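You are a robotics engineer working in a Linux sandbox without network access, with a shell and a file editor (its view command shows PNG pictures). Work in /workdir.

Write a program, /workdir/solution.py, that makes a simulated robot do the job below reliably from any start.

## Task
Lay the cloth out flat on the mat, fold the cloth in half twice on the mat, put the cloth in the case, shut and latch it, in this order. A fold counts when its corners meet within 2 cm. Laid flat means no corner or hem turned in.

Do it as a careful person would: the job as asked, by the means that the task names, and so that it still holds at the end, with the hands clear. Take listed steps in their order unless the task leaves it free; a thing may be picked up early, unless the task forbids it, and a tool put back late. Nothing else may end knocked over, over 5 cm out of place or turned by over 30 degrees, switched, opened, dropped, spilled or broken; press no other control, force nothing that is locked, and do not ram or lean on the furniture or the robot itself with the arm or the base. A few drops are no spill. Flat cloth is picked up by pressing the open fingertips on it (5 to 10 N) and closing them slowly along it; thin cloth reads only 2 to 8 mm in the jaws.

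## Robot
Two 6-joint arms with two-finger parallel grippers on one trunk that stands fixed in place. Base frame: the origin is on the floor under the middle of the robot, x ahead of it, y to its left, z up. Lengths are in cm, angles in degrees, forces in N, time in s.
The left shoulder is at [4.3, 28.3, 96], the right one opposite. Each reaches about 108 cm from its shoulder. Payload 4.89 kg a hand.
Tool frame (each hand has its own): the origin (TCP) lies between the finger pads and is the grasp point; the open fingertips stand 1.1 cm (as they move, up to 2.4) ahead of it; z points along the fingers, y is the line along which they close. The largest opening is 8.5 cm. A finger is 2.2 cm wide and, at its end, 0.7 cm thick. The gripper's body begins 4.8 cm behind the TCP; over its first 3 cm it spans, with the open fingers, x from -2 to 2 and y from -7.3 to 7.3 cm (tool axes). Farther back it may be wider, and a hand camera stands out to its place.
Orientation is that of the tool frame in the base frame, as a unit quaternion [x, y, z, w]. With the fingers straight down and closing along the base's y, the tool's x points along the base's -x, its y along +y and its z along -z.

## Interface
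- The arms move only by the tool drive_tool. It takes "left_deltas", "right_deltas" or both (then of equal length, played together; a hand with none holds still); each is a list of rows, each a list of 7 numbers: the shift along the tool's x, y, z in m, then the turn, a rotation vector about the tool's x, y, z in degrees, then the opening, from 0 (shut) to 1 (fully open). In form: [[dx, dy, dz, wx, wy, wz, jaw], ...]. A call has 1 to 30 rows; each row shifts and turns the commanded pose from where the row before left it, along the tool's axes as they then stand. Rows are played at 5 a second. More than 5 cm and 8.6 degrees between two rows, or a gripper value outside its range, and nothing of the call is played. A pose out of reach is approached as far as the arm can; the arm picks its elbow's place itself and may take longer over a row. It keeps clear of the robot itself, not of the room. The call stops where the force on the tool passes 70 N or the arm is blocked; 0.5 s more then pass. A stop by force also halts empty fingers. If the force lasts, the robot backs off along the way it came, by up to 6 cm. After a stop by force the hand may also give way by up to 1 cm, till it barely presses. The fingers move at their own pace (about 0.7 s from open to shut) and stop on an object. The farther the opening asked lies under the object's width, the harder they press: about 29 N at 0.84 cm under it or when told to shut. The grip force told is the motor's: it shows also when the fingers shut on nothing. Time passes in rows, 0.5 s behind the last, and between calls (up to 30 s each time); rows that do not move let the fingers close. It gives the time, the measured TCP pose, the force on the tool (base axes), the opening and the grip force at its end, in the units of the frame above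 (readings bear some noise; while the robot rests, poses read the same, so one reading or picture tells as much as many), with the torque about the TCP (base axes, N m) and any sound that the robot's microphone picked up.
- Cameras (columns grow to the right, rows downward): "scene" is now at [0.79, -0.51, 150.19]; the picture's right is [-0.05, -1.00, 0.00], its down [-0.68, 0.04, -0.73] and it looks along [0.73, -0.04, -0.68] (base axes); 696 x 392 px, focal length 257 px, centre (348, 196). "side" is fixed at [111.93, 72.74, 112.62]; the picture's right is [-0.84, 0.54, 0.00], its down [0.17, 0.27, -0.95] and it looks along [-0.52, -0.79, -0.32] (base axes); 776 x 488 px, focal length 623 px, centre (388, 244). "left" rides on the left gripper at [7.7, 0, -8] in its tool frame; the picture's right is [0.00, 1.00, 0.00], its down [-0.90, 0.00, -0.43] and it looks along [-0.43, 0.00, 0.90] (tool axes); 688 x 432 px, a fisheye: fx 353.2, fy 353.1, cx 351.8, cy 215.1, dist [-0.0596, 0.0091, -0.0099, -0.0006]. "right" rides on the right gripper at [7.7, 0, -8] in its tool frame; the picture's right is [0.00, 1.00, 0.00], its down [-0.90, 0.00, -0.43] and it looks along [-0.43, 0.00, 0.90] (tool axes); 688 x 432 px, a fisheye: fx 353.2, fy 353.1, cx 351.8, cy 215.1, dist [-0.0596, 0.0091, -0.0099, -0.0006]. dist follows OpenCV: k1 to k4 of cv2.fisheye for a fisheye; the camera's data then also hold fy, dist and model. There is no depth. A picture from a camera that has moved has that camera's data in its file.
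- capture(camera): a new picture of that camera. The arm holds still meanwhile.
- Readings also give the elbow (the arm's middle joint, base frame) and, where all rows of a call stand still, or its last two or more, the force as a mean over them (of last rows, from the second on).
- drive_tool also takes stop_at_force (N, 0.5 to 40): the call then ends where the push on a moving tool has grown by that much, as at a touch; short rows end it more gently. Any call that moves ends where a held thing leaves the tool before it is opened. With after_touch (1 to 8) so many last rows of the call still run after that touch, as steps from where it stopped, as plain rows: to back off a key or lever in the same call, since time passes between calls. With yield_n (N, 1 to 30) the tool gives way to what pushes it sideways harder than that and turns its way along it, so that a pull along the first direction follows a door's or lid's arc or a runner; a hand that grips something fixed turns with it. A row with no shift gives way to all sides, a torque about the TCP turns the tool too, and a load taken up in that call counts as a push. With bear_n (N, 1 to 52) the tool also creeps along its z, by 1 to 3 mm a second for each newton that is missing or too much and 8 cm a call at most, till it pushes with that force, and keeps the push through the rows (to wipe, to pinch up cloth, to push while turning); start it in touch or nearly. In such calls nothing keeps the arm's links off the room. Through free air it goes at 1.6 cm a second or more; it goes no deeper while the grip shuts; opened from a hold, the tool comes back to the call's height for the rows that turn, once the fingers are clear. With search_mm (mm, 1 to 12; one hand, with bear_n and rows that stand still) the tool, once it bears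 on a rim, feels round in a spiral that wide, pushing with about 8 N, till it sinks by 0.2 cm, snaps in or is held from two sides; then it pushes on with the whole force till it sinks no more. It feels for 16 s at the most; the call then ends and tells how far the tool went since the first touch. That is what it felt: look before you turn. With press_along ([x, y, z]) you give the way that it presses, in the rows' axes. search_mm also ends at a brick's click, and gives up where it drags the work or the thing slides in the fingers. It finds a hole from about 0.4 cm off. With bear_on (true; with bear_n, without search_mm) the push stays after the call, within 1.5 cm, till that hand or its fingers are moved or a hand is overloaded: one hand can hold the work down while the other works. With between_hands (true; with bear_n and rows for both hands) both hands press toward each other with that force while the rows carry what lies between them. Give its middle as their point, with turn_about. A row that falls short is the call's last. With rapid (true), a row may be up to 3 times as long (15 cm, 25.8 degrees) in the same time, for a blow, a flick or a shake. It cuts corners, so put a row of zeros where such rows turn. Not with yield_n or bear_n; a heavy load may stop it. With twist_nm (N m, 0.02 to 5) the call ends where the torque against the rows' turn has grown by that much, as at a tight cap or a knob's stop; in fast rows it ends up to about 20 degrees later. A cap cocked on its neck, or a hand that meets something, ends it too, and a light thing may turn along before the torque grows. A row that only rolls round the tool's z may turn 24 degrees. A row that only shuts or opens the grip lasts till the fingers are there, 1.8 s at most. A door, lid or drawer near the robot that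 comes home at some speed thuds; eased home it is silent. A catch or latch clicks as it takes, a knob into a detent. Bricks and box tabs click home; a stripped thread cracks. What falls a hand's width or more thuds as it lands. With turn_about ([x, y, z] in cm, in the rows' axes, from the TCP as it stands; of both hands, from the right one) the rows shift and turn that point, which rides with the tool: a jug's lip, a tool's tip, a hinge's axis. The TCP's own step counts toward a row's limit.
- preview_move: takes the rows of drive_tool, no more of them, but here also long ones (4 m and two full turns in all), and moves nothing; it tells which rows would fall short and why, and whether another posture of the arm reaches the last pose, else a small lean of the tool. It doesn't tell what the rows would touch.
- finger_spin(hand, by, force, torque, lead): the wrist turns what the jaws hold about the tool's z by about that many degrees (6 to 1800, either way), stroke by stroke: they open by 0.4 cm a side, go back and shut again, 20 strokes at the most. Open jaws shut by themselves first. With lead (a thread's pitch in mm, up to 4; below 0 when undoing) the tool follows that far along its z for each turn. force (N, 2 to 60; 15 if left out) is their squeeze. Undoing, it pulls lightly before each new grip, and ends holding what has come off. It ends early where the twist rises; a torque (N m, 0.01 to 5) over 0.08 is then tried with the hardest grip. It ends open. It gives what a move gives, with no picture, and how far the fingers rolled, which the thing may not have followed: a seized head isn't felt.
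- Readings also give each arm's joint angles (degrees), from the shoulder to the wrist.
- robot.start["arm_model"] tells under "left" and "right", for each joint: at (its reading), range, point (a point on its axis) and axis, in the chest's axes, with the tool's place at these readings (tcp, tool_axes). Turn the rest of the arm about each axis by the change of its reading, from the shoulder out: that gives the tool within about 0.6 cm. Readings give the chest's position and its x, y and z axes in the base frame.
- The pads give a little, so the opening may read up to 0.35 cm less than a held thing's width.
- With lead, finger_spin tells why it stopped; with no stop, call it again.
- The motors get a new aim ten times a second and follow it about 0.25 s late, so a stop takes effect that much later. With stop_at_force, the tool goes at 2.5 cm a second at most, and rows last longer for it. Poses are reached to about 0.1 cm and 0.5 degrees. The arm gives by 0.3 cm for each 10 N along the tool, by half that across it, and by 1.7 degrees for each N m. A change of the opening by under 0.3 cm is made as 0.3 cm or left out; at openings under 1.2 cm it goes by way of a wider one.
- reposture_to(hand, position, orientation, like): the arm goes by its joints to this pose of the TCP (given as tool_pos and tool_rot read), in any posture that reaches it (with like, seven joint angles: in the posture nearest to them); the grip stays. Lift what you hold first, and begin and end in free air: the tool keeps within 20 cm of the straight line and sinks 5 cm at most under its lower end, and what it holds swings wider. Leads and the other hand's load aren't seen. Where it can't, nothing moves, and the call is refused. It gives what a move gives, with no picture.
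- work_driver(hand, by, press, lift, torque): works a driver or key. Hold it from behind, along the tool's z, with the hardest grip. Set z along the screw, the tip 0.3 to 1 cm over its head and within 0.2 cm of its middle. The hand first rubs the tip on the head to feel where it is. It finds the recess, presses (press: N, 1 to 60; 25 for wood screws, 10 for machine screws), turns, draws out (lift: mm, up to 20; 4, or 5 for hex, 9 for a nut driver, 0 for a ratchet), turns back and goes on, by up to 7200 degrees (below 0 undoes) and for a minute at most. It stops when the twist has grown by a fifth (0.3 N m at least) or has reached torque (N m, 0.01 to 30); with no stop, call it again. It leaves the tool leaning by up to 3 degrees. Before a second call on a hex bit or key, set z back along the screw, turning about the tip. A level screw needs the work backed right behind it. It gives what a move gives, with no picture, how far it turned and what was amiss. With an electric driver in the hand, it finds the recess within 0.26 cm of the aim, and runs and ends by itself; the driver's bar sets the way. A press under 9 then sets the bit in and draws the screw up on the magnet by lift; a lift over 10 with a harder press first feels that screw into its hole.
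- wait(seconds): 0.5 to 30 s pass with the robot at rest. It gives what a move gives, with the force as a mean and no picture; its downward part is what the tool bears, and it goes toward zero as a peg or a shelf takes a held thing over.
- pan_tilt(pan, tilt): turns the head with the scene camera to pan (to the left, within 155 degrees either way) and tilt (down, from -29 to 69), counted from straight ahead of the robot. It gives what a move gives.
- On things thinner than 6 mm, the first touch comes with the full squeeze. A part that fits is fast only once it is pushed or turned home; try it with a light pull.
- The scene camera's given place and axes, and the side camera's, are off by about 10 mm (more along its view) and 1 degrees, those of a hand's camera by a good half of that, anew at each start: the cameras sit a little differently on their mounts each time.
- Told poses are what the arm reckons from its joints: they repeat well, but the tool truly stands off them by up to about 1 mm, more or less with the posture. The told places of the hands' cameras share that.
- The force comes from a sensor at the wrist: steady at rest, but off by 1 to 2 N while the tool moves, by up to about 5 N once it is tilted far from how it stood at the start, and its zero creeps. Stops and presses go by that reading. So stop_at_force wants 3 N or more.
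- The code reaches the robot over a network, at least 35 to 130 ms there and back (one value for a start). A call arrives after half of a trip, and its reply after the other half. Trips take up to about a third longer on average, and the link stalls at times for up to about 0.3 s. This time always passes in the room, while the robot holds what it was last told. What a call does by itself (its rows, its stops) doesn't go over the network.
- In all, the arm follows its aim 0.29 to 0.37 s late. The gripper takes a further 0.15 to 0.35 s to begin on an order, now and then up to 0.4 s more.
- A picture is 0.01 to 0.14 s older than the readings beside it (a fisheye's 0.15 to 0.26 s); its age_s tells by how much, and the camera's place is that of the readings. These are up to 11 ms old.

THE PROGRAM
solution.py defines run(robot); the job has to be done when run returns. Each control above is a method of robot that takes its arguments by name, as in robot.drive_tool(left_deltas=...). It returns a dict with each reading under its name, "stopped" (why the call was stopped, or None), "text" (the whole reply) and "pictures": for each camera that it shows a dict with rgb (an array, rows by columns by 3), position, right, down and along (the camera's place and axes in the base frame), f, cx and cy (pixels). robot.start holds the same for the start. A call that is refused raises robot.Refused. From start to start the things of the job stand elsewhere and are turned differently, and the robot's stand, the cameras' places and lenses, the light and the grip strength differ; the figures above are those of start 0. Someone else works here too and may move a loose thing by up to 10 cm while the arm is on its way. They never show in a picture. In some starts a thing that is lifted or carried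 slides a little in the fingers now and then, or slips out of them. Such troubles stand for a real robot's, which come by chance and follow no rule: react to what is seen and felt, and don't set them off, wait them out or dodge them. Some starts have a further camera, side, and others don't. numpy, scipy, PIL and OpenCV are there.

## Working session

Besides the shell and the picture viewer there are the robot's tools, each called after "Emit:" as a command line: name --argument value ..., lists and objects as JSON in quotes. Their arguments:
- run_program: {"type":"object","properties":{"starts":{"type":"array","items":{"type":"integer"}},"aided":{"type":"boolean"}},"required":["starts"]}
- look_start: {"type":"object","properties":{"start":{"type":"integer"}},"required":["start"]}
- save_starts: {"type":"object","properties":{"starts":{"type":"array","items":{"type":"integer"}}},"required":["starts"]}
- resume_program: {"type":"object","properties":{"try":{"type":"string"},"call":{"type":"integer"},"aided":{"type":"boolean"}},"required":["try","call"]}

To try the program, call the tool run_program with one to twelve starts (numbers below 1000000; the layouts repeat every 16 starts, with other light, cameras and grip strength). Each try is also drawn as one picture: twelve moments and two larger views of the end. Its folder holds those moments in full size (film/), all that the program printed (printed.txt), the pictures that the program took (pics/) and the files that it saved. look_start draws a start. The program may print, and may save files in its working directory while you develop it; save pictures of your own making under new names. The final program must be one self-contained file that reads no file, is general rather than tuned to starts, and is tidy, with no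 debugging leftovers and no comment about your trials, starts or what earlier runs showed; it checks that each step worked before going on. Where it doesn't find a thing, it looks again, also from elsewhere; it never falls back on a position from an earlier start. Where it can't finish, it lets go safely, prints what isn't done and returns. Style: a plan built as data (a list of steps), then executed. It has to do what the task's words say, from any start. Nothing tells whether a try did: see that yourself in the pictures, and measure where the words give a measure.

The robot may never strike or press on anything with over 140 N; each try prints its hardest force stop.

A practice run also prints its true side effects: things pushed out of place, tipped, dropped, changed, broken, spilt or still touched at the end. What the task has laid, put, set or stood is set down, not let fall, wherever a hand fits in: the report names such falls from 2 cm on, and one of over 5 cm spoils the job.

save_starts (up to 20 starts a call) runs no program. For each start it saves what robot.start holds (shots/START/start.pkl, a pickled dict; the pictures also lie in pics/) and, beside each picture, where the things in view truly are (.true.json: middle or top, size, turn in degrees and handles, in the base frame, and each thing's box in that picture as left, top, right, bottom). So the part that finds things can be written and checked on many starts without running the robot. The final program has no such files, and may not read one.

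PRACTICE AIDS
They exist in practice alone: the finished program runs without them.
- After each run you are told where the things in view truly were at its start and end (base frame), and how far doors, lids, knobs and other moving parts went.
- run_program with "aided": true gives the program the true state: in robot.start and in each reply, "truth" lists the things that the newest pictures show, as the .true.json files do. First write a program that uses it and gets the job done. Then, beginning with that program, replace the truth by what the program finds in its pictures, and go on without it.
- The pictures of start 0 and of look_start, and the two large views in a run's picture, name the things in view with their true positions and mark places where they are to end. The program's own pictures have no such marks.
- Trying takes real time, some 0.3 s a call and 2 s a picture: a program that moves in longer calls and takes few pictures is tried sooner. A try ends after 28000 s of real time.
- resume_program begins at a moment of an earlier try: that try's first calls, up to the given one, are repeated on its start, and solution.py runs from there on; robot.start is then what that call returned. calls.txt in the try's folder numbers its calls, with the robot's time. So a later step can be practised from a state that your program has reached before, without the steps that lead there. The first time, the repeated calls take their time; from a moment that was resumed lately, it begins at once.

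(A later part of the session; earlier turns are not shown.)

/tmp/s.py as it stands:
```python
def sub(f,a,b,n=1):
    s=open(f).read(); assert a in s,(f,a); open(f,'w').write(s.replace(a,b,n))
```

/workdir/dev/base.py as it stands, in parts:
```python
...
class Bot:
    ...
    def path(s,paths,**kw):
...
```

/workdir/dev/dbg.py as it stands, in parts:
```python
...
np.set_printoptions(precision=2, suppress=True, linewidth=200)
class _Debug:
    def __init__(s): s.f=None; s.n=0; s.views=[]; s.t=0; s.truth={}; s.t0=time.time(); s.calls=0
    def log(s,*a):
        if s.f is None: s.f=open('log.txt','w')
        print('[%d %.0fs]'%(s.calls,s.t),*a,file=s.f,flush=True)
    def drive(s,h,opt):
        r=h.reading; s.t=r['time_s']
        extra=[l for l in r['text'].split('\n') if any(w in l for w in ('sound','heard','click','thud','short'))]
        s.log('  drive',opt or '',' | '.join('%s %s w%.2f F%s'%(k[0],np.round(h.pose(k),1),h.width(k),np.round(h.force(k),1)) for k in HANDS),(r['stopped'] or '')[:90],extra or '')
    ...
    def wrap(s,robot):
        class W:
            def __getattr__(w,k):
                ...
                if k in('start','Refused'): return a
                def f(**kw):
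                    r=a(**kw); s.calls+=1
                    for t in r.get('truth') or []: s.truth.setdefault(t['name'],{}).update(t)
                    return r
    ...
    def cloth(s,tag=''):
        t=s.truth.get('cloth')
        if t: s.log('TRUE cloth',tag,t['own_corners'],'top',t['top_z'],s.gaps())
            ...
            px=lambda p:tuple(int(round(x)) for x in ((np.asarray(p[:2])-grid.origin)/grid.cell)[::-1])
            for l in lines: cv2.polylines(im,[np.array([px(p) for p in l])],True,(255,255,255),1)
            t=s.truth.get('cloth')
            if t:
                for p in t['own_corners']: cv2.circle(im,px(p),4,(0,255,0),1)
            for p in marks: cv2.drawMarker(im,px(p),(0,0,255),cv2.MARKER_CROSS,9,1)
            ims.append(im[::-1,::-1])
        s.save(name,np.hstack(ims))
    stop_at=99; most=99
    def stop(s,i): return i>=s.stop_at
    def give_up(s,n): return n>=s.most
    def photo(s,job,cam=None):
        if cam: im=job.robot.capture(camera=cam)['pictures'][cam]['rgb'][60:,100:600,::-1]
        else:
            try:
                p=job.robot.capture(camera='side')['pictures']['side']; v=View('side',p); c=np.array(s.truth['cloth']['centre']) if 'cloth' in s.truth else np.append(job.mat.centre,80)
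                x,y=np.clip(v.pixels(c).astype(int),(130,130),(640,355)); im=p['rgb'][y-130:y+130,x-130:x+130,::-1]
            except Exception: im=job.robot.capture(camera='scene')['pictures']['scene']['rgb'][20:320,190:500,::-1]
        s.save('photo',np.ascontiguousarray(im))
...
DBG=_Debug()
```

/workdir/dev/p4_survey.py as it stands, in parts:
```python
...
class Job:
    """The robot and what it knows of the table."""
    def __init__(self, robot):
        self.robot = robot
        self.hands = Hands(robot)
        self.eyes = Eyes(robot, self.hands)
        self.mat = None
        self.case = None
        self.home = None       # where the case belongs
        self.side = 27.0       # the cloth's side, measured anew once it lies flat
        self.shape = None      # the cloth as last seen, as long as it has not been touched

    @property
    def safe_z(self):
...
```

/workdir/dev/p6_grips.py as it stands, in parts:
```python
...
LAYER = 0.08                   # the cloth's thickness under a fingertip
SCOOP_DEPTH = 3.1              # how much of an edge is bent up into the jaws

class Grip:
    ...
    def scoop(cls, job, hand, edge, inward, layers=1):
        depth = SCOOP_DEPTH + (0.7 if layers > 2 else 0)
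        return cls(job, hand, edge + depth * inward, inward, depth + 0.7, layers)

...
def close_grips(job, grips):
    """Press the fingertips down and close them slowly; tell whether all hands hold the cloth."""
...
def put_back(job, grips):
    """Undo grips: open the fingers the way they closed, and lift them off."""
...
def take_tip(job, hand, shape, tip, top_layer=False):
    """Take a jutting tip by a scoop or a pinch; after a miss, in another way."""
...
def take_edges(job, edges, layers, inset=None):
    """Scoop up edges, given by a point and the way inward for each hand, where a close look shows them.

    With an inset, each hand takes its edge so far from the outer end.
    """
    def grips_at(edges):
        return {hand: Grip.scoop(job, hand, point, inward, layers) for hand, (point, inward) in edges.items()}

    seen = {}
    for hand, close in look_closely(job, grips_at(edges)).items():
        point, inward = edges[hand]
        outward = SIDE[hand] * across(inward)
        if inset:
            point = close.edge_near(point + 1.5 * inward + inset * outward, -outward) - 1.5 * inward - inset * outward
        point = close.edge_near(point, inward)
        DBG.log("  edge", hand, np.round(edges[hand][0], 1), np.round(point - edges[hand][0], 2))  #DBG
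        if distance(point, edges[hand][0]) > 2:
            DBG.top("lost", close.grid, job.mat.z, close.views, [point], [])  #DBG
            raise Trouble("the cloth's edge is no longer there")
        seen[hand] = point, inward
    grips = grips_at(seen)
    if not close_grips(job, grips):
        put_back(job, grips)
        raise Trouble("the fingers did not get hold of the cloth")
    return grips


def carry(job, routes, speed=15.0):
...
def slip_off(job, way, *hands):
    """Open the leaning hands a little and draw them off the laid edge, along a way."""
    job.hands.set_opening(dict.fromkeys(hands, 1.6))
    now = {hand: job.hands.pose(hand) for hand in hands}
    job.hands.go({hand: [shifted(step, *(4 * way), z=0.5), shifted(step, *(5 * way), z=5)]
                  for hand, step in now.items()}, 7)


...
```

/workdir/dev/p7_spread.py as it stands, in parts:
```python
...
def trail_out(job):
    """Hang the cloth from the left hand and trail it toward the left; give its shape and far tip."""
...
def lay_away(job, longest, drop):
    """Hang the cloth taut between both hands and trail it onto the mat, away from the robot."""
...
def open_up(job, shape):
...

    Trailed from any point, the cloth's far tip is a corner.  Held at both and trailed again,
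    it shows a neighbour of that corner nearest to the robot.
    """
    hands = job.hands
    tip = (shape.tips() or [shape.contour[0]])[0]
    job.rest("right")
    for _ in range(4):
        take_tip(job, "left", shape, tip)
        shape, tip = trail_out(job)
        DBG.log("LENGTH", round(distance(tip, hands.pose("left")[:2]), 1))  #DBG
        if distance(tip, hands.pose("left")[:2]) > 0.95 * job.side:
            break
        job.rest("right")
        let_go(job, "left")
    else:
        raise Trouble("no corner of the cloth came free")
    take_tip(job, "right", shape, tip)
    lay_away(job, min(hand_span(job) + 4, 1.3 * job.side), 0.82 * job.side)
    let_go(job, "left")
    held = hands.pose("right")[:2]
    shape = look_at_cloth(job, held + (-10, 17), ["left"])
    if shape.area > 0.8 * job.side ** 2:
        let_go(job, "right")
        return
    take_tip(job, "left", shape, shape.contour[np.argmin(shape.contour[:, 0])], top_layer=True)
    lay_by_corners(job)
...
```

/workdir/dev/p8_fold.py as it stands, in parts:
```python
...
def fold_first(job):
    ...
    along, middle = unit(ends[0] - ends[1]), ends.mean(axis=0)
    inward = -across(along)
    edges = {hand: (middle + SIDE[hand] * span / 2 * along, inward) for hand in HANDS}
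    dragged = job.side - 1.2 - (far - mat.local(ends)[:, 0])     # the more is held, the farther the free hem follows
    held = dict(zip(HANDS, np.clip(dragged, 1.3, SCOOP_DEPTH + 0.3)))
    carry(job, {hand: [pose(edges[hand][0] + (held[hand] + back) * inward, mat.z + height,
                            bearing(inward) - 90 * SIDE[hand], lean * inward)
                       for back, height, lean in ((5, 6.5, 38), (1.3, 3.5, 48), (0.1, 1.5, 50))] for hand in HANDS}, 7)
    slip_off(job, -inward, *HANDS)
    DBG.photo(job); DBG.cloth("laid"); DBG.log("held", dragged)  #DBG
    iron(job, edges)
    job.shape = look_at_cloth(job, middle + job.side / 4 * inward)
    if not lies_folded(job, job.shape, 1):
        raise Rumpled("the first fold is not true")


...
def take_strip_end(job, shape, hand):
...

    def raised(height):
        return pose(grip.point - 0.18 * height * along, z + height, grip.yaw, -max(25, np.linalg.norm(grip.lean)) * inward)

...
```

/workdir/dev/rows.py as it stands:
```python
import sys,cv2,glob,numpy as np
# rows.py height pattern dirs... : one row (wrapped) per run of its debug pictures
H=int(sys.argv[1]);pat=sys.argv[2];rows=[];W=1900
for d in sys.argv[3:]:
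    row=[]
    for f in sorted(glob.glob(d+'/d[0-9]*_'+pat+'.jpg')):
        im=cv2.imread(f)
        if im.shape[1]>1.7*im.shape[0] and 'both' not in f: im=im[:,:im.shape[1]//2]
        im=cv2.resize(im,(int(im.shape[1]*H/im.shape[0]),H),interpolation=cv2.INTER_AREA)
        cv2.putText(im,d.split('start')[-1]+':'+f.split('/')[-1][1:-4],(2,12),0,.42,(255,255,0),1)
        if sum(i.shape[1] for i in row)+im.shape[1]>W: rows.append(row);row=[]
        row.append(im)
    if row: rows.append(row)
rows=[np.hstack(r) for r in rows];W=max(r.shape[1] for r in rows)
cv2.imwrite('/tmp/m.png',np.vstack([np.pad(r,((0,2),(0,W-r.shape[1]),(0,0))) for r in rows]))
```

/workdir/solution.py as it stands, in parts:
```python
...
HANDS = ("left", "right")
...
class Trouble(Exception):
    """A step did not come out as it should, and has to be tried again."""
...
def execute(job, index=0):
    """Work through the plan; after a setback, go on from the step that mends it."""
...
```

Emit:
resume_program --try "072_start9" --call 40 --aided true

```text
start 9: the program ran to its end; ended at 94 s after 21 calls; force stops 0; side effects: lc cloth is still touched; picture: runs/073_start9/film.png
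truly, at the start (base frame, cm): cloth middle [74.1, 30.3, 75.8], its own corners [[79.9, 36.4, 74.1], [78.1, 28.0, 74.1], [64.4, 23.9, 74.1], [77.8, 30.4, 77.0]], 24% lying open; mat top [81.0, 0.0, 74.2], turned -90.0 degrees; case top [87.2, -32.0, 74.4], turned 165.0 degrees; case lid middle [83.7, -44.7, 88.7], turned to 112.0 degrees (shut 0.0, open 112.0); case middle [87.3, -31.6, 76.9], turned 165.0 degrees; case latch middle [90.2, -21.1, 78.4], turned to 75.0 degrees (shut 0.0, open 75.0)
truly, at the end (base frame, cm): cloth middle [74.4, 29.9, 75.6], its own corners [[79.9, 36.4, 74.1], [78.1, 28.0, 74.1], [66.1, 25.8, 74.4], [77.8, 30.3, 76.9]], 24% lying open; mat top [81.0, 0.0, 74.2], turned -90.0 degrees; case latch middle [90.2, -21.1, 78.4], turned to 75.0 degrees (shut 0.0, open 75.0); case middle [87.3, -31.6, 76.9], turned 165.0 degrees
truly, parts that move: case lid turns from 0 (shut) to 112 (open) degrees: 112 at the start, 112 to 112 on the way, 112 at the end; case latch turns from 0 (shut) to 75 (open) degrees: 75 at the start, 75 to 75 on the way, 75 at the end
```

Emit:
resume_program --try "072_start9" --call 512 --aided true

```text
start 9: the program ran to its end; ended at 918 s after 21 calls; force stops 0; side effects: lc cloth is still touched; picture: runs/074_start9/film.png
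truly, at the start (base frame, cm): cloth middle [74.1, 30.3, 75.8], its own corners [[79.9, 36.4, 74.1], [78.1, 28.0, 74.1], [64.4, 23.9, 74.1], [77.8, 30.4, 77.0]], 24% lying open; mat top [81.0, 0.0, 74.2], turned -90.0 degrees; case top [87.2, -32.0, 74.4], turned 165.0 degrees; case lid middle [83.7, -44.7, 88.7], turned to 112.0 degrees (shut 0.0, open 112.0); case middle [87.3, -31.6, 76.9], turned 165.0 degrees; case latch middle [90.2, -21.1, 78.4], turned to 75.0 degrees (shut 0.0, open 75.0)
truly, at the end (base frame, cm): cloth middle [73.7, -1.0, 74.7], its own corners [[69.1, -15.3, 74.3], [69.4, -14.5, 75.5], [67.4, 12.5, 75.0], [66.4, 11.5, 75.4]], 47% lying open; mat top [81.0, 0.0, 74.2], turned -90.0 degrees; case latch middle [76.0, -33.7, 78.4], turned to 75.0 degrees (shut 0.0, open 75.0)
truly, parts that move: case lid turns from 0 (shut) to 112 (open) degrees: 112 at the start, 112 to 112 on the way, 112 at the end; case latch turns from 0 (shut) to 75 (open) degrees: 75 at the start, 75 to 75 on the way, 75 at the end
```

```bash
cd /workdir; python3 dev/rows.py 360 '*' runs/074_start9; cut -c1-250 runs/074_start9/log.txt | grep -v "  view\|saved"
```

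```text
[513 905s]   drive  l [ 74.   18.9  77.6  -0.4  10.  -48.3] w7.00 F[-0.6 -0.3  0. ] | r [79.3  7.  84.1 95.6 -2.  -0. ] w7.04 F[-0.7  0.8  0.4]  
[514 906s]   drive  l [ 74.   18.9  77.6  -0.4  10.  -48.3] w7.00 F[-0.7 -0.4 -0.3] | r [79.2  7.2 74.7 95.6 -2.1  0.1] w3.84 F[-0.1  0.3 -0.2]  
[516 909s]   drive {'bear_n': 20, 'bear_on': True} l [ 74.   18.9  77.6  -0.4  10.1 -48.3] w7.00 F[-0.7 -0.4 -0.2] | r [79.2  7.2 74.  95.6 -1.8 -0.3] w3.96 F[-2.1 -1.6 15. ]  
[519 910s]   drive {'bear_n': 20, 'bear_on': True} l [ 74.   18.9  77.6  -0.4  10.  -48.3] w7.00 F[-0.6 -0.4  0. ] | r [78.9  7.2 74.1 95.6 -1.9 -0. ] w2.81 F[ 6.4  1.6 17.8]  
[522 913s]   drive {'bear_n': 20, 'bear_on': True} l [ 74.   18.9  77.6  -0.4  10.  -48.3] w7.00 F[-0.9 -0.1 -0.3] | r [78.4  7.1 74.2 95.5 -3.1 -0.4] w2.04 F[10.3  2.  17.5]  
[525 915s]   drive {'bear_n': 20, 'bear_on': True} l [ 74.   18.9  77.6  -0.4  10.1 -48.3] w7.00 F[-0.8 -0.4 -0.1] | r [77.6  7.  74.2 95.6 -4.1 -0.3] w1.20 F[ 6.8  1.9 19.9]  
[528 917s]   drive {'bear_n': 20, 'bear_on': True} l [ 74.   18.9  77.6  -0.4  10.  -48.3] w7.00 F[-0.7 -0.4 -0.2] | r [77.4  7.1 74.2 95.6 -4.  -0.3] w0.24 F[11.5  4.  18.9]  
[531 918s]   drive  l [ 74.   18.9  77.5  -0.4  10.  -48.3] w7.00 F[-0.8 -0.5 -0.1] | r [76.8  6.9 74.5 95.6 -5.2 -0.7] w0.20 F[-0.8  0.7  0.5]  
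```

View /tmp/m.png

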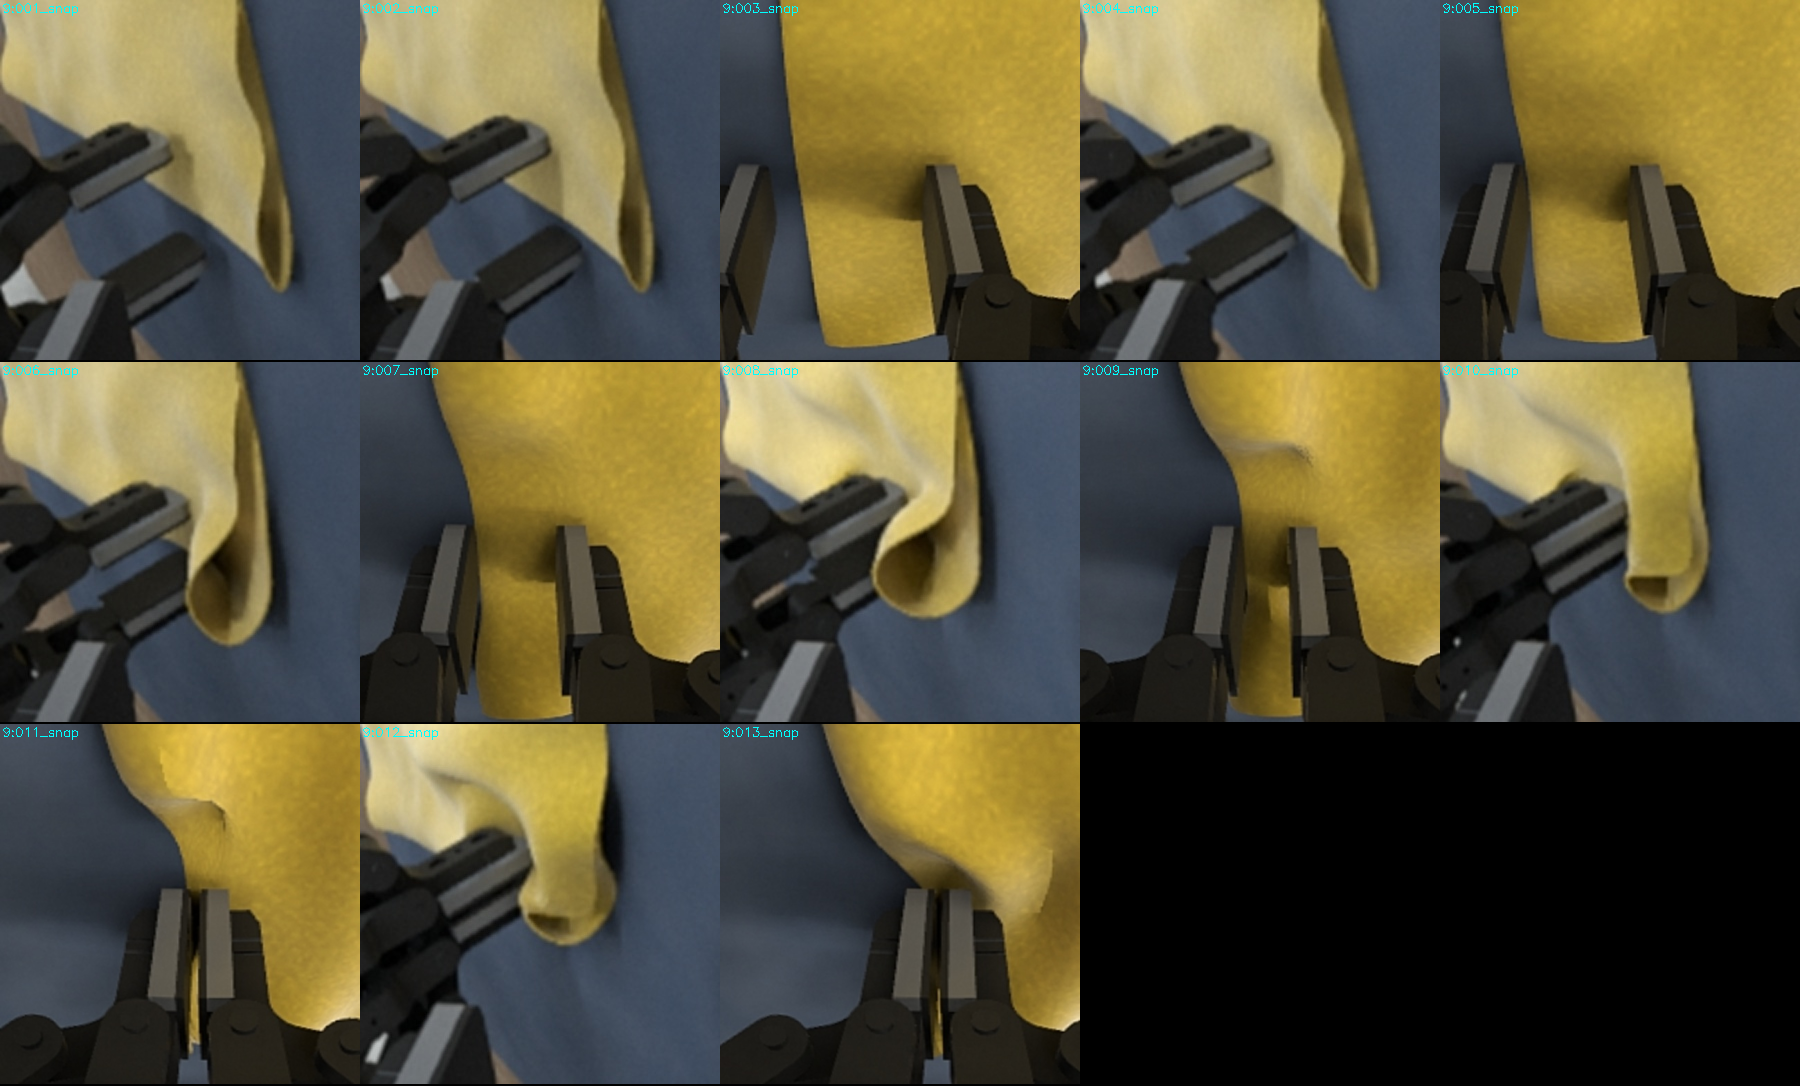

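```bash
cd /workdir/dev && cat > /tmp/ed.py <<'EOF'
import sys; sys.path.insert(0,'/tmp')
from s import sub
f='p6_grips.py'
sub(f,'''        depth = SCOOP_DEPTH + (0.7 if layers > 2 else 0)
''','''        depth = SCOOP_DEPTH + (0.7 if layers > 2 else CREASE_EXTRA if layers > 1.5 else 0)
''')
sub(f,'''SCOOP_DEPTH = 3.1 ''','''CREASE_EXTRA = 0.0
SCOOP_DEPTH = 3.1 ''')
sub(f,'''    grips = grips_at(seen)
    if not close_grips(job, grips):
        put_back(job, grips)
        raise Trouble("the fingers did not get hold of the cloth")
    return grips
''','''    grips = grips_at(seen)
    for _ in range(2):
        if close_grips(job, grips):
            return grips
        put_back(job, grips)
    raise Trouble("the fingers did not get hold of the cloth")
''')
f='p8_fold.py'
sub(f,'''    def raised(height):
''','''    DBG.cloth("scooped")  #DBG

    def raised(height):
''')
f='p7_spread.py'
sub(f,'''        take_tip(job, "left", shape, tip)
        shape, tip = trail_out(job)''','''        take_tip(job, "left", shape, tip, top_layer=job.layered)
        shape, tip = trail_out(job)''')
sub(f,'''    take_tip(job, "right", shape, tip)
    lay_away(job, min(''','''    job.layered = False
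    take_tip(job, "right", shape, tip)
    lay_away(job, min(''')
f='p4_survey.py'
sub(f,'''        self.shape = None      # the cloth as last seen, as long as it has not been touched
''','''        self.shape = None      # the cloth as last seen, as long as it has not been touched
        self.layered = False   # whether it has been folded, so that its layers lie edge on edge
''')
f='p8_fold.py'
sub(f,'''    slip_off(job, -inward, *HANDS)
    DBG.photo(job); DBG.cloth("laid")''','''    job.layered = True
    slip_off(job, -inward, *HANDS)
    DBG.photo(job); DBG.cloth("laid")''')
f='dbg.py'
sub(f,'''                def f(**kw):
''','''                def f(**kw):
                    if s.t>s.limit: s.log('TIME LIMIT'); raise TimeUp()
''')
sub(f,'stop_at=99; most=99','stop_at=99; most=99; limit=1e9')
sub(f,'class _Debug:','''class TimeUp(Exception): pass
def pick():
    for i in range(999):
        try: os.close(os.open('/tmp/lock%d'%i,os.O_CREAT|os.O_EXCL)); return i
        except FileExistsError: pass
class _Debug:''')
EOF
python3 /tmp/ed.py; cat > e43.py <<'EOF'
def run(robot):
    global CREASE_EXTRA
    CREASE_EXTRA=[0,0.8][pick()%2]; DBG.log('VARIANT',CREASE_EXTRA); DBG.limit=950
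    try: execute(Job(DBG.wrap(robot)))
    except TimeUp: print('time up')
EOF
rm -f /tmp/lock*; python3 build.py e43.py; python3 -m pyflakes ../solution.py 2>/dev/null
```

```text
(no output)
```

Emit:
run_program --starts '[32,33,34,36,37,39,40,42,43,44,45,47]' --aided true

```text
start 32: the program ran to its end; ended at 874 s after 454 calls; force stops 0; side effects: none; picture: runs/075_start32/film.png
truly, at the start (base frame, cm): cloth middle [77.1, 34.0, 75.6], its own corners [[87.3, 34.7, 74.1], [80.0, 28.3, 74.1], [67.6, 35.0, 74.1], [73.2, 43.3, 74.1]], 30% lying open; mat top [81.0, 0.0, 74.2], turned -90.0 degrees; case top [83.3, -41.7, 74.4], turned 172.0 degrees; case latch middle [84.8, -30.5, 78.4], turned to 75.0 degrees (shut 0.0, open 75.0); case middle [83.4, -41.3, 76.9], turned 172.0 degrees; case lid middle [81.6, -54.8, 88.7], turned to 112.0 degrees (shut 0.0, open 112.0)
truly, at the end (base frame, cm): cloth middle [84.2, -41.2, 75.0], its own corners [[79.9, -37.0, 76.0], [78.4, -34.6, 74.6], [78.5, -33.2, 74.9], [81.6, -34.6, 76.3]], 27% lying open; mat top [81.0, 0.0, 74.2], turned -90.0 degrees; case top [83.6, -42.0, 74.4], turned 172.0 degrees
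truly, parts that move: case latch turns from 0 (shut) to 75 (open) degrees: 75 at the start, 0.1 to 75 on the way, 0.1 at the end; case lid turns from 0 (shut) to 112 (open) degrees: 112 at the start, -0 to 112 on the way, -0 at the end
Setback in 'make room on the mat': the right hand did not get through (fell short).
Setback in 'lay the cloth out flat': the cloth would not lie flat.
The cloth is folded and in the case, which is shut and latched.

start 33: the program ran to its end; ended at 954 s after 465 calls; force stops 0; side effects: lc cloth is still touched; picture: runs/075_start33/film.png
truly, at the start (base frame, cm): cloth middle [73.9, 31.2, 75.7], its own corners [[82.5, 33.7, 74.1], [77.1, 25.7, 74.1], [64.4, 30.8, 74.1], [77.0, 33.0, 77.4]], 25% lying open; mat top [81.0, 0.0, 74.2], turned -90.0 degrees; case top [75.8, -33.0, 74.4], turned 7.0 degrees; case lid middle [74.2, -19.9, 88.7], turned to 112.0 degrees (shut 0.0, open 112.0); case middle [75.9, -33.4, 76.9], turned 7.0 degrees; case latch middle [77.2, -44.2, 78.4], turned to 75.0 degrees (shut 0.0, open 75.0)
truly, at the end (base frame, cm): cloth middle [84.6, 1.0, 75.0], its own corners [[88.6, -15.0, 78.7], [73.6, 1.4, 74.9], [88.8, 15.4, 75.7], [73.3, 2.8, 74.3]], 40% lying open; mat top [81.0, 0.0, 74.2], turned -90.0 degrees; case top [75.7, -45.0, 74.4], turned 179.0 degrees; case latch middle [75.8, -33.7, 78.4], turned to 75.0 degrees (shut 0.0, open 75.0); case middle [75.7, -44.5, 76.9], turned 179.0 degrees
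truly, parts that move: case lid turns from 0 (shut) to 112 (open) degrees: 112 at the start, 112 to 112 on the way, 112 at the end; case latch turns from 0 (shut) to 75 (open) degrees: 75 at the start, 75 to 75 on the way, 75 at the end
Setback in 'lay the cloth out flat': the cloth would not lie flat.
time up

start 34: the program ran to its end; ended at 558 s after 298 calls; force stops 0; side effects: none; picture: runs/075_start34/film.png
truly, at the start (base frame, cm): cloth middle [73.5, 21.9, 75.6], its own corners [[80.3, 26.1, 74.1], [75.7, 18.3, 74.1], [64.1, 17.6, 74.1], [77.9, 20.1, 75.5]], 25% lying open; mat top [81.0, -10.0, 74.2], turned -90.0 degrees; case lid middle [72.5, -26.1, 88.9], turned to 112.0 degrees (shut 0.0, open 112.0); case middle [85.2, -30.9, 77.1], turned 68.0 degrees; case latch middle [95.3, -34.9, 78.5], turned to 75.0 degrees (shut 0.0, open 75.0)
truly, at the end (base frame, cm): cloth middle [88.0, -4.1, 75.4], its own corners [[86.7, 3.3, 75.4], [77.9, 6.9, 75.9], [88.0, 4.7, 75.4], [91.1, -19.8, 76.0]], 29% lying open; mat top [81.0, -10.0, 74.2], turned -90.0 degrees; case top [76.4, -54.8, 74.4], turned -179.0 degrees; case lid middle [76.5, -68.0, 88.7], turned to 112.0 degrees (shut 0.0, open 112.0); case latch middle [76.3, -43.5, 78.4], turned to 75.0 degrees (shut 0.0, open 75.0)
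truly, parts that move: case lid turns from 0 (shut) to 112 (open) degrees: 112 at the start, 112 to 112 on the way, 112 at the end; case latch turns from 0 (shut) to 75 (open) degrees: 75 at the start, 75 to 75 on the way, 75 at the end
Setback in 'lay the cloth out flat': the cloth is out of the left hand's reach.
Setback in 'lay the cloth out flat': the cloth is out of the left hand's reach.
Setback in 'lay the cloth out flat': the cloth is out of the left hand's reach.
Setback in 'lay the cloth out flat': the cloth is out of the left hand's reach.
Setback in 'lay the cloth out flat': the cloth is out of the left hand's reach.
Setback in 'lay the cloth out flat': the cloth is out of the left hand's reach.
Setback in 'lay the cloth out flat': the cloth is out of the left hand's reach.
Setback in 'lay the cloth out flat': the cloth is out of the left hand's reach.
Setback in 'lay the cloth out flat': the cloth is out of the left hand's reach.
Setback in 'lay the cloth out flat': the cloth is out of the left hand's reach.
Setback in 'lay the cloth out flat': the cloth is out of the left hand's reach.
Setback in 'lay the cloth out flat': the cloth is out of the left hand's reach.
Setback in 'lay the cloth out flat': the cloth is out of the left hand's reach.
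Not done: lay the cloth out flat; fold the cloth once; fold the cloth again; put the cloth in the case; put the case back; shut the lid; latch the lid; bring the hands clear.

start 36: the program ran to its end; ended at 953 s after 464 calls; force stops 0; side effects: lc cloth is still touched; picture: runs/075_start36/film.png
truly, at the start (base frame, cm): cloth middle [83.0, 31.4, 76.2], its own corners [[91.4, 34.3, 74.1], [85.6, 25.7, 74.1], [73.8, 33.6, 74.1], [87.7, 32.7, 74.2]], 25% lying open; mat top [81.0, 0.0, 74.2], turned -90.0 degrees; case top [87.0, -20.8, 74.6], turned 162.0 degrees; case lid middle [82.9, -33.5, 88.6], turned to 112.0 degrees (shut 0.0, open 112.0); case middle [87.1, -20.4, 77.1], turned 162.0 degrees; case latch middle [90.6, -10.1, 78.7], turned to 75.0 degrees (shut 0.0, open 75.0)
truly, at the end (base frame, cm): cloth middle [82.1, 0.7, 74.6], its own corners [[92.1, -13.4, 76.5], [69.2, -11.8, 76.3], [71.4, 12.6, 74.2], [92.4, 9.7, 75.3]], 82% lying open; mat top [81.0, 0.0, 74.2], turned -90.0 degrees; case top [76.2, -44.7, 74.4], turned -180.0 degrees; case latch middle [76.1, -33.4, 78.4], turned to 75.0 degrees (shut 0.0, open 75.0)
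truly, parts that move: case lid turns from 0 (shut) to 112 (open) degrees: 112 at the start, 112 to 112 on the way, 112 at the end; case latch turns from 0 (shut) to 75 (open) degrees: 75 at the start, 75 to 75 on the way, 75 at the end
Setback in 'lay the cloth out flat': the cloth would not lie flat.
time up

start 37: the program ran to its end; ended at 442 s after 245 calls; force stops 0; side effects: none; picture: runs/075_start37/film.png
truly, at the start (base frame, cm): cloth middle [83.2, 34.0, 75.6], its own corners [[90.8, 39.0, 74.1], [88.7, 31.2, 74.1], [74.1, 25.0, 74.1], [86.0, 38.8, 79.0]], 30% lying open; mat top [86.0, 0.0, 74.2], turned -90.0 degrees; case top [76.9, -27.3, 74.5], turned 7.0 degrees; case lid middle [75.2, -14.4, 88.9], turned to 112.0 degrees (shut 0.0, open 112.0); case middle [77.0, -27.8, 77.0], turned 7.0 degrees; case latch middle [78.4, -38.6, 78.4], turned to 75.0 degrees (shut 0.0, open 75.0)
truly, at the end (base frame, cm): cloth middle [91.0, 1.8, 74.9], its own corners [[99.5, -10.6, 74.4], [95.4, 11.2, 74.4], [77.6, 5.4, 75.2], [83.8, -5.3, 74.4]], 40% lying open; mat top [86.0, 0.0, 74.2], turned -90.0 degrees; case top [81.0, -45.0, 74.4], turned 180.0 degrees; case lid middle [81.0, -58.2, 88.7], turned to 112.0 degrees (shut 0.0, open 112.0)
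truly, parts that move: case lid turns from 0 (shut) to 112 (open) degrees: 112 at the start, 112 to 112 on the way, 112 at the end; case latch turns from 0 (shut) to 75 (open) degrees: 75 at the start, 75 to 75 on the way, 75 at the end
Setback in 'lay the cloth out flat': the cloth is out of the left hand's reach.
Setback in 'lay the cloth out flat': the cloth is out of the left hand's reach.
Setback in 'lay the cloth out flat': the cloth is out of the left hand's reach.
Setback in 'lay the cloth out flat': the cloth is out of the left hand's reach.
Setback in 'lay the cloth out flat': the cloth is out of the left hand's reach.
Setback in 'lay the cloth out flat': the cloth is out of the left hand's reach.
Setback in 'lay the cloth out flat': the cloth is out of the left hand's reach.
Setback in 'lay the cloth out flat': the cloth is out of the left hand's reach.
Setback in 'lay the cloth out flat': the cloth is out of the left hand's reach.
Setback in 'lay the cloth out flat': the cloth is out of the left hand's reach.
Setback in 'lay the cloth out flat': the cloth is out of the left hand's reach.
Setback in 'lay the cloth out flat': the cloth is out of the left hand's reach.
Setback in 'lay the cloth out flat': the cloth is out of the left hand's reach.
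Not done: lay the cloth out flat; fold the cloth once; fold the cloth again; put the cloth in the case; put the case back; shut the lid; latch the lid; bring the hands clear.

start 39: the program ran to its end; ended at 466 s after 251 calls; force stops 0; side effects: none; picture: runs/075_start39/film.png
truly, at the start (base frame, cm): cloth middle [82.1, 11.6, 75.6], its own corners [[91.9, 13.5, 74.1], [85.8, 6.4, 74.1], [71.3, 10.8, 74.1], [83.2, 19.0, 76.7]], 27% lying open; mat top [81.0, -20.0, 74.2], turned -90.0 degrees; case top [74.4, -42.7, 74.5], turned -4.0 degrees; case lid middle [75.3, -29.7, 89.0], turned to 112.0 degrees (shut 0.0, open 112.0); case latch middle [73.7, -54.0, 78.4], turned to 75.0 degrees (shut 0.0, open 75.0); case middle [74.4, -43.2, 77.0], turned -4.0 degrees
truly, at the end (base frame, cm): cloth middle [90.5, -15.6, 75.6], its own corners [[91.2, -22.7, 75.7], [82.1, -23.4, 74.9], [86.9, -6.9, 74.3], [91.6, -1.6, 74.2]], 27% lying open; mat top [81.0, -20.0, 74.2], turned -90.0 degrees; case top [76.2, -65.0, 74.4], turned 180.0 degrees; case latch middle [76.2, -53.7, 78.4], turned to 75.0 degrees (shut 0.0, open 75.0)
truly, parts that move: case lid turns from 0 (shut) to 112 (open) degrees: 112 at the start, 112 to 112 on the way, 112 at the end; case latch turns from 0 (shut) to 75 (open) degrees: 75 at the start, 75 to 75 on the way, 75 at the end
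Setback in 'lay the cloth out flat': the cloth is out of the left hand's reach.
Setback in 'lay the cloth out flat': the cloth is out of the left hand's reach.
Setback in 'lay the cloth out flat': the cloth is out of the left hand's reach.
Setback in 'lay the cloth out flat': the cloth is out of the left hand's reach.
Setback in 'lay the cloth out flat': the cloth is out of the left hand's reach.
Setback in 'lay the cloth out flat': the cloth is out of the left hand's reach.
Setback in 'lay the cloth out flat': the cloth is out of the left hand's reach.
Setback in 'lay the cloth out flat': the cloth is out of the left hand's reach.
Setback in 'lay the cloth out flat': the cloth is out of the left hand's reach.
Setback in 'lay the cloth out flat': the cloth is out of the left hand's reach.
Setback in 'lay the cloth out flat': the cloth is out of the left hand's reach.
Setback in 'lay the cloth out flat': the cloth is out of the left hand's reach.
Setback in 'lay the cloth out flat': the cloth is out of the left hand's reach.
Not done: lay the cloth out flat; fold the cloth once; fold the cloth again; put the cloth in the case; put the case back; shut the lid; latch the lid; bring the hands clear.

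start 40: the program ran to its end; ended at 956 s after 483 calls; force stops 0; side effects: lc cloth is still touched; picture: runs/075_start40/film.png
truly, at the start (base frame, cm): cloth middle [77.4, 27.5, 76.2], its own corners [[83.9, 32.8, 74.1], [81.8, 24.0, 74.1], [68.4, 17.9, 75.0], [79.1, 25.1, 77.7]], 27% lying open; mat top [81.0, -5.0, 74.2], turned -90.0 degrees; case top [80.8, -37.5, 74.4], turned 84.0 degrees; case lid middle [67.7, -36.2, 88.7], turned to 112.0 degrees (shut 0.0, open 112.0); case middle [81.2, -37.5, 76.9], turned 84.0 degrees; case latch middle [92.1, -38.6, 78.4], turned to 75.0 degrees (shut 0.0, open 75.0)
truly, at the end (base frame, cm): cloth middle [76.6, 9.2, 75.3], its own corners [[73.8, 28.8, 76.4], [70.6, 6.3, 77.0], [78.8, -5.7, 75.9], [70.4, 4.5, 75.1]], 34% lying open; mat top [81.0, -5.0, 74.2], turned -90.0 degrees; case latch middle [75.8, -38.8, 78.4], turned to 75.0 degrees (shut 0.0, open 75.0)
truly, parts that move: case lid turns from 0 (shut) to 112 (open) degrees: 112 at the start, 112 to 112 on the way, 112 at the end; case latch turns from 0 (shut) to 75 (open) degrees: 75 at the start, 75 to 75 on the way, 75 at the end
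Setback in 'lay the cloth out flat': the left hand did not get through (stopped in row 14 (left hand): the held thing left the tool; the commanded pose is now the measured one).
Setback in 'lay the cloth out flat': the left hand did not get through (fell short).
While letting go: the left hand did not get through (fell short).
Setback in 'lay the cloth out flat': the left hand did not get through (fell short).
While letting go: the left hand did not get through (fell short).
Setback in 'lay the cloth out flat': the left hand did not get through (fell short).
While letting go: the left hand did not get through (fell short).
Setback in 'lay the cloth out flat': the left hand did not get through (fell short).
While letting go: the left hand did not get through (fell short).
Setback in 'lay the cloth out flat': the left hand did not get through (fell short).
While letting go: the left hand did not get through (fell short).
Setback in 'lay the cloth out flat': the left hand did not get through (fell short).
Setback in 'lay the cloth out flat': the left hand did not get through (stopped in row 20 (left hand): the held thing left the tool; the commanded pose is now the measured one).
time up

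start 42: the program ran to its end; ended at 952 s after 464 calls; force stops 0; side effects: lc cloth is still touched; picture: runs/075_start42/film.png
truly, at the start (base frame, cm): cloth middle [83.7, 31.1, 75.6], its own corners [[92.5, 33.9, 74.1], [86.7, 26.6, 74.1], [75.5, 31.5, 74.1], [88.8, 34.6, 78.2]], 25% lying open; mat top [86.0, -5.0, 74.2], turned -90.0 degrees; case top [84.8, -29.1, 74.5], turned -41.0 degrees; case latch middle [77.4, -37.7, 78.4], turned to 75.0 degrees (shut 0.0, open 75.0); case lid middle [93.4, -19.3, 88.9], turned to 112.0 degrees (shut 0.0, open 112.0); case middle [84.5, -29.5, 77.0], turned -41.0 degrees
truly, at the end (base frame, cm): cloth middle [87.0, -1.2, 74.6], its own corners [[99.7, -14.0, 74.8], [94.2, 9.7, 74.9], [76.7, 13.5, 75.1], [72.7, -12.7, 74.3]], 86% lying open; mat top [86.0, -5.0, 74.2], turned -90.0 degrees; case top [81.0, -49.5, 74.4], turned -179.0 degrees; case latch middle [80.8, -38.2, 78.4], turned to 75.0 degrees (shut 0.0, open 75.0)
truly, parts that move: case latch turns from 0 (shut) to 75 (open) degrees: 75 at the start, 75 to 75 on the way, 75 at the end; case lid turns from 0 (shut) to 112 (open) degrees: 112 at the start, 112 to 112 on the way, 112 at the end
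Setback in 'lay the cloth out flat': the left hand did not get through (stopped in row 17 (left hand): the held thing left the tool; the commanded pose is now the measured one).
Setback in 'lay the cloth out flat': the cloth would not lie flat.
time up

start 43: the program ran to its end; ended at 455 s after 247 calls; force stops 0; side effects: none; picture: runs/075_start43/film.png
truly, at the start (base frame, cm): cloth middle [75.0, 27.9, 76.1], its own corners [[82.7, 29.2, 74.1], [76.8, 21.7, 74.1], [63.8, 25.1, 74.1], [79.9, 31.3, 76.6]], 25% lying open; mat top [81.0, -10.0, 74.2], turned -90.0 degrees; case top [81.8, -32.0, 74.5], turned -122.0 degrees; case latch middle [72.2, -26.1, 78.6], turned to 75.0 degrees (shut 0.0, open 75.0); case middle [81.4, -31.8, 77.0], turned -122.0 degrees; case lid middle [93.0, -39.1, 88.7], turned to 112.0 degrees (shut 0.0, open 112.0)
truly, at the end (base frame, cm): cloth middle [76.8, -20.2, 75.2], its own corners [[93.8, -18.8, 74.3], [71.4, -21.6, 74.3], [60.2, -15.8, 74.1], [68.0, -23.8, 74.3]], 38% lying open; mat top [81.0, -10.0, 74.2], turned -90.0 degrees; case top [76.3, -55.1, 74.4], turned -180.0 degrees; case lid middle [76.4, -68.3, 88.7], turned to 112.0 degrees (shut 0.0, open 112.0); case latch middle [76.2, -43.8, 78.4], turned to 75.0 degrees (shut 0.0, open 75.0)
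truly, parts that move: case latch turns from 0 (shut) to 75 (open) degrees: 75 at the start, 75 to 75 on the way, 75 at the end; case lid turns from 0 (shut) to 112 (open) degrees: 112 at the start, 112 to 112 on the way, 112 at the end
Setback in 'lay the cloth out flat': the cloth slipped out of the fingers.
Setback in 'lay the cloth out flat': the cloth is out of the left hand's reach.
Setback in 'lay the cloth out flat': the cloth is out of the left hand's reach.
Setback in 'lay the cloth out flat': the cloth is out of the left hand's reach.
Setback in 'lay the cloth out flat': the cloth is out of the left hand's reach.
Setback in 'lay the cloth out flat': the cloth is out of the left hand's reach.
Setback in 'lay the cloth out flat': the cloth is out of the left hand's reach.
Setback in 'lay the cloth out flat': the cloth is out of the left hand's reach.
Setback in 'lay the cloth out flat': the cloth is out of the left hand's reach.
Setback in 'lay the cloth out flat': the cloth is out of the left hand's reach.
Setback in 'lay the cloth out flat': the cloth is out of the left hand's reach.
Setback in 'lay the cloth out flat': the cloth is out of the left hand's reach.
Setback in 'lay the cloth out flat': the cloth is out of the left hand's reach.
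Not done: lay the cloth out flat; fold the cloth once; fold the cloth again; put the cloth in the case; put the case back; shut the lid; latch the lid; bring the hands clear.

start 44: the program ran to its end; ended at 952 s after 439 calls; force stops 0; side effects: lc cloth is still touched; picture: runs/075_start44/film.png
truly, at the start (base frame, cm): cloth middle [78.6, 44.6, 75.5], its own corners [[86.8, 51.6, 74.1], [85.9, 42.9, 74.1], [70.4, 36.5, 74.1], [73.7, 42.1, 76.8]], 34% lying open; mat top [81.0, 10.0, 74.2], turned -90.0 degrees; case top [74.2, -32.3, 74.4], turned 1.0 degrees; case lid middle [74.1, -19.1, 88.7], turned to 112.0 degrees (shut 0.0, open 112.0); case middle [74.2, -32.7, 76.9], turned 1.0 degrees
truly, at the end (base frame, cm): cloth middle [61.6, 6.7, 91.7], its own corners [[60.7, -5.1, 77.1], [58.2, 17.1, 82.4], [60.9, 20.3, 101.0], [61.1, -3.3, 102.3]], 15% lying open; mat top [81.0, 10.0, 74.2], turned -90.0 degrees; case top [76.1, -34.5, 74.4], turned -179.0 degrees; case latch middle [76.0, -23.2, 78.4], turned to 75.0 degrees (shut 0.0, open 75.0)
truly, parts that move: case lid turns from 0 (shut) to 112 (open) degrees: 112 at the start, 112 to 112 on the way, 112 at the end; case latch turns from 0 (shut) to 75 (open) degrees: 75 at the start, 75 to 75 on the way, 75 at the end
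Setback in 'lay the cloth out flat': the cloth would not lie flat.
time up

start 45: the program ran to its end; ended at 955 s after 490 calls; force stops 0; side effects: none; picture: runs/075_start45/film.png
truly, at the start (base frame, cm): cloth middle [74.0, 31.8, 75.4], its own corners [[84.4, 34.7, 74.1], [79.0, 27.6, 74.1], [64.0, 29.5, 74.1], [64.3, 37.8, 74.1]], 32% lying open; mat top [81.0, 0.0, 74.2], turned -90.0 degrees; case top [83.9, -28.5, 74.5], turned 61.0 degrees; case lid middle [72.2, -22.3, 88.8], turned to 112.0 degrees (shut 0.0, open 112.0); case middle [84.3, -28.7, 77.0], turned 61.0 degrees; case latch middle [93.8, -34.0, 78.5], turned to 75.0 degrees (shut 0.0, open 75.0)
truly, at the end (base frame, cm): cloth middle [88.8, 4.6, 75.5], its own corners [[89.4, 13.5, 76.9], [78.8, 13.6, 75.3], [90.0, 12.2, 75.2], [92.5, -10.6, 74.3]], 27% lying open; mat top [81.0, 0.0, 74.2], turned -90.0 degrees; case top [75.9, -44.6, 74.4], turned 180.0 degrees; case latch middle [76.0, -33.3, 78.4], turned to 75.0 degrees (shut 0.0, open 75.0)
truly, parts that move: case lid turns from 0 (shut) to 112 (open) degrees: 112 at the start, 112 to 112 on the way, 112 at the end; case latch turns from 0 (shut) to 75 (open) degrees: 75 at the start, 75 to 75 on the way, 75 at the end
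Setback in 'lay the cloth out flat': the cloth would not lie flat.
Setback in 'lay the cloth out flat': the cloth is out of the left hand's reach.
Setback in 'lay the cloth out flat': the cloth is out of the left hand's reach.
Setback in 'lay the cloth out flat': the cloth is out of the left hand's reach.
Setback in 'lay the cloth out flat': the cloth is out of the left hand's reach.
Setback in 'lay the cloth out flat': the cloth is out of the left hand's reach.
Setback in 'lay the cloth out flat': the cloth is out of the left hand's reach.
Setback in 'lay the cloth out flat': the cloth is out of the left hand's reach.
Setback in 'lay the cloth out flat': the cloth is out of the left hand's reach.
Setback in 'lay the cloth out flat': the cloth is out of the left hand's reach.
Setback in 'lay the cloth out flat': the cloth is out of the left hand's reach.
Setback in 'lay the cloth out flat': the cloth is out of the left hand's reach.
time up

start 47: the program ran to its end; ended at 951 s after 463 calls; force stops 0; side effects: none; picture: runs/075_start47/film.png
truly, at the start (base frame, cm): cloth middle [77.6, 24.7, 75.8], its own corners [[86.8, 28.7, 75.1], [82.0, 20.3, 74.1], [68.1, 23.5, 74.1], [77.4, 31.8, 77.8]], 26% lying open; mat top [81.0, -10.0, 74.2], turned -90.0 degrees; case top [80.7, -30.2, 74.6], turned 136.0 degrees; case lid middle [71.5, -39.9, 88.7], turned to 112.0 degrees (shut 0.0, open 112.0); case middle [81.0, -29.9, 77.1], turned 136.0 degrees; case latch middle [88.6, -22.2, 78.6], turned to 75.0 degrees (shut 0.0, open 75.0)
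truly, at the end (base frame, cm): cloth middle [81.7, -6.9, 74.7], its own corners [[66.7, -18.2, 75.1], [73.5, 6.1, 74.3], [93.2, 5.5, 76.9], [93.0, -20.6, 74.8]], 82% lying open; mat top [81.0, -10.0, 74.2], turned -90.0 degrees; case top [75.9, -55.2, 74.4], turned 180.0 degrees; case latch middle [76.0, -43.9, 78.4], turned to 75.0 degrees (shut 0.0, open 75.0)
truly, parts that move: case lid turns from 0 (shut) to 112 (open) degrees: 112 at the start, 112 to 112 on the way, 112 at the end; case latch turns from 0 (shut) to 75 (open) degrees: 75 at the start, 75 to 75 on the way, 75 at the end
Setback in 'lay the cloth out flat': the cloth is out of the left hand's reach.
Setback in 'lay the cloth out flat': the cloth is out of the left hand's reach.
Setback in 'lay the cloth out flat': the cloth is out of the left hand's reach.
Setback in 'lay the cloth out flat': the cloth is out of the left hand's reach.
Setback in 'lay the cloth out flat': the cloth is out of the left hand's reach.
Setback in 'lay the cloth out flat': the cloth slipped out of the fingers.
time up
```

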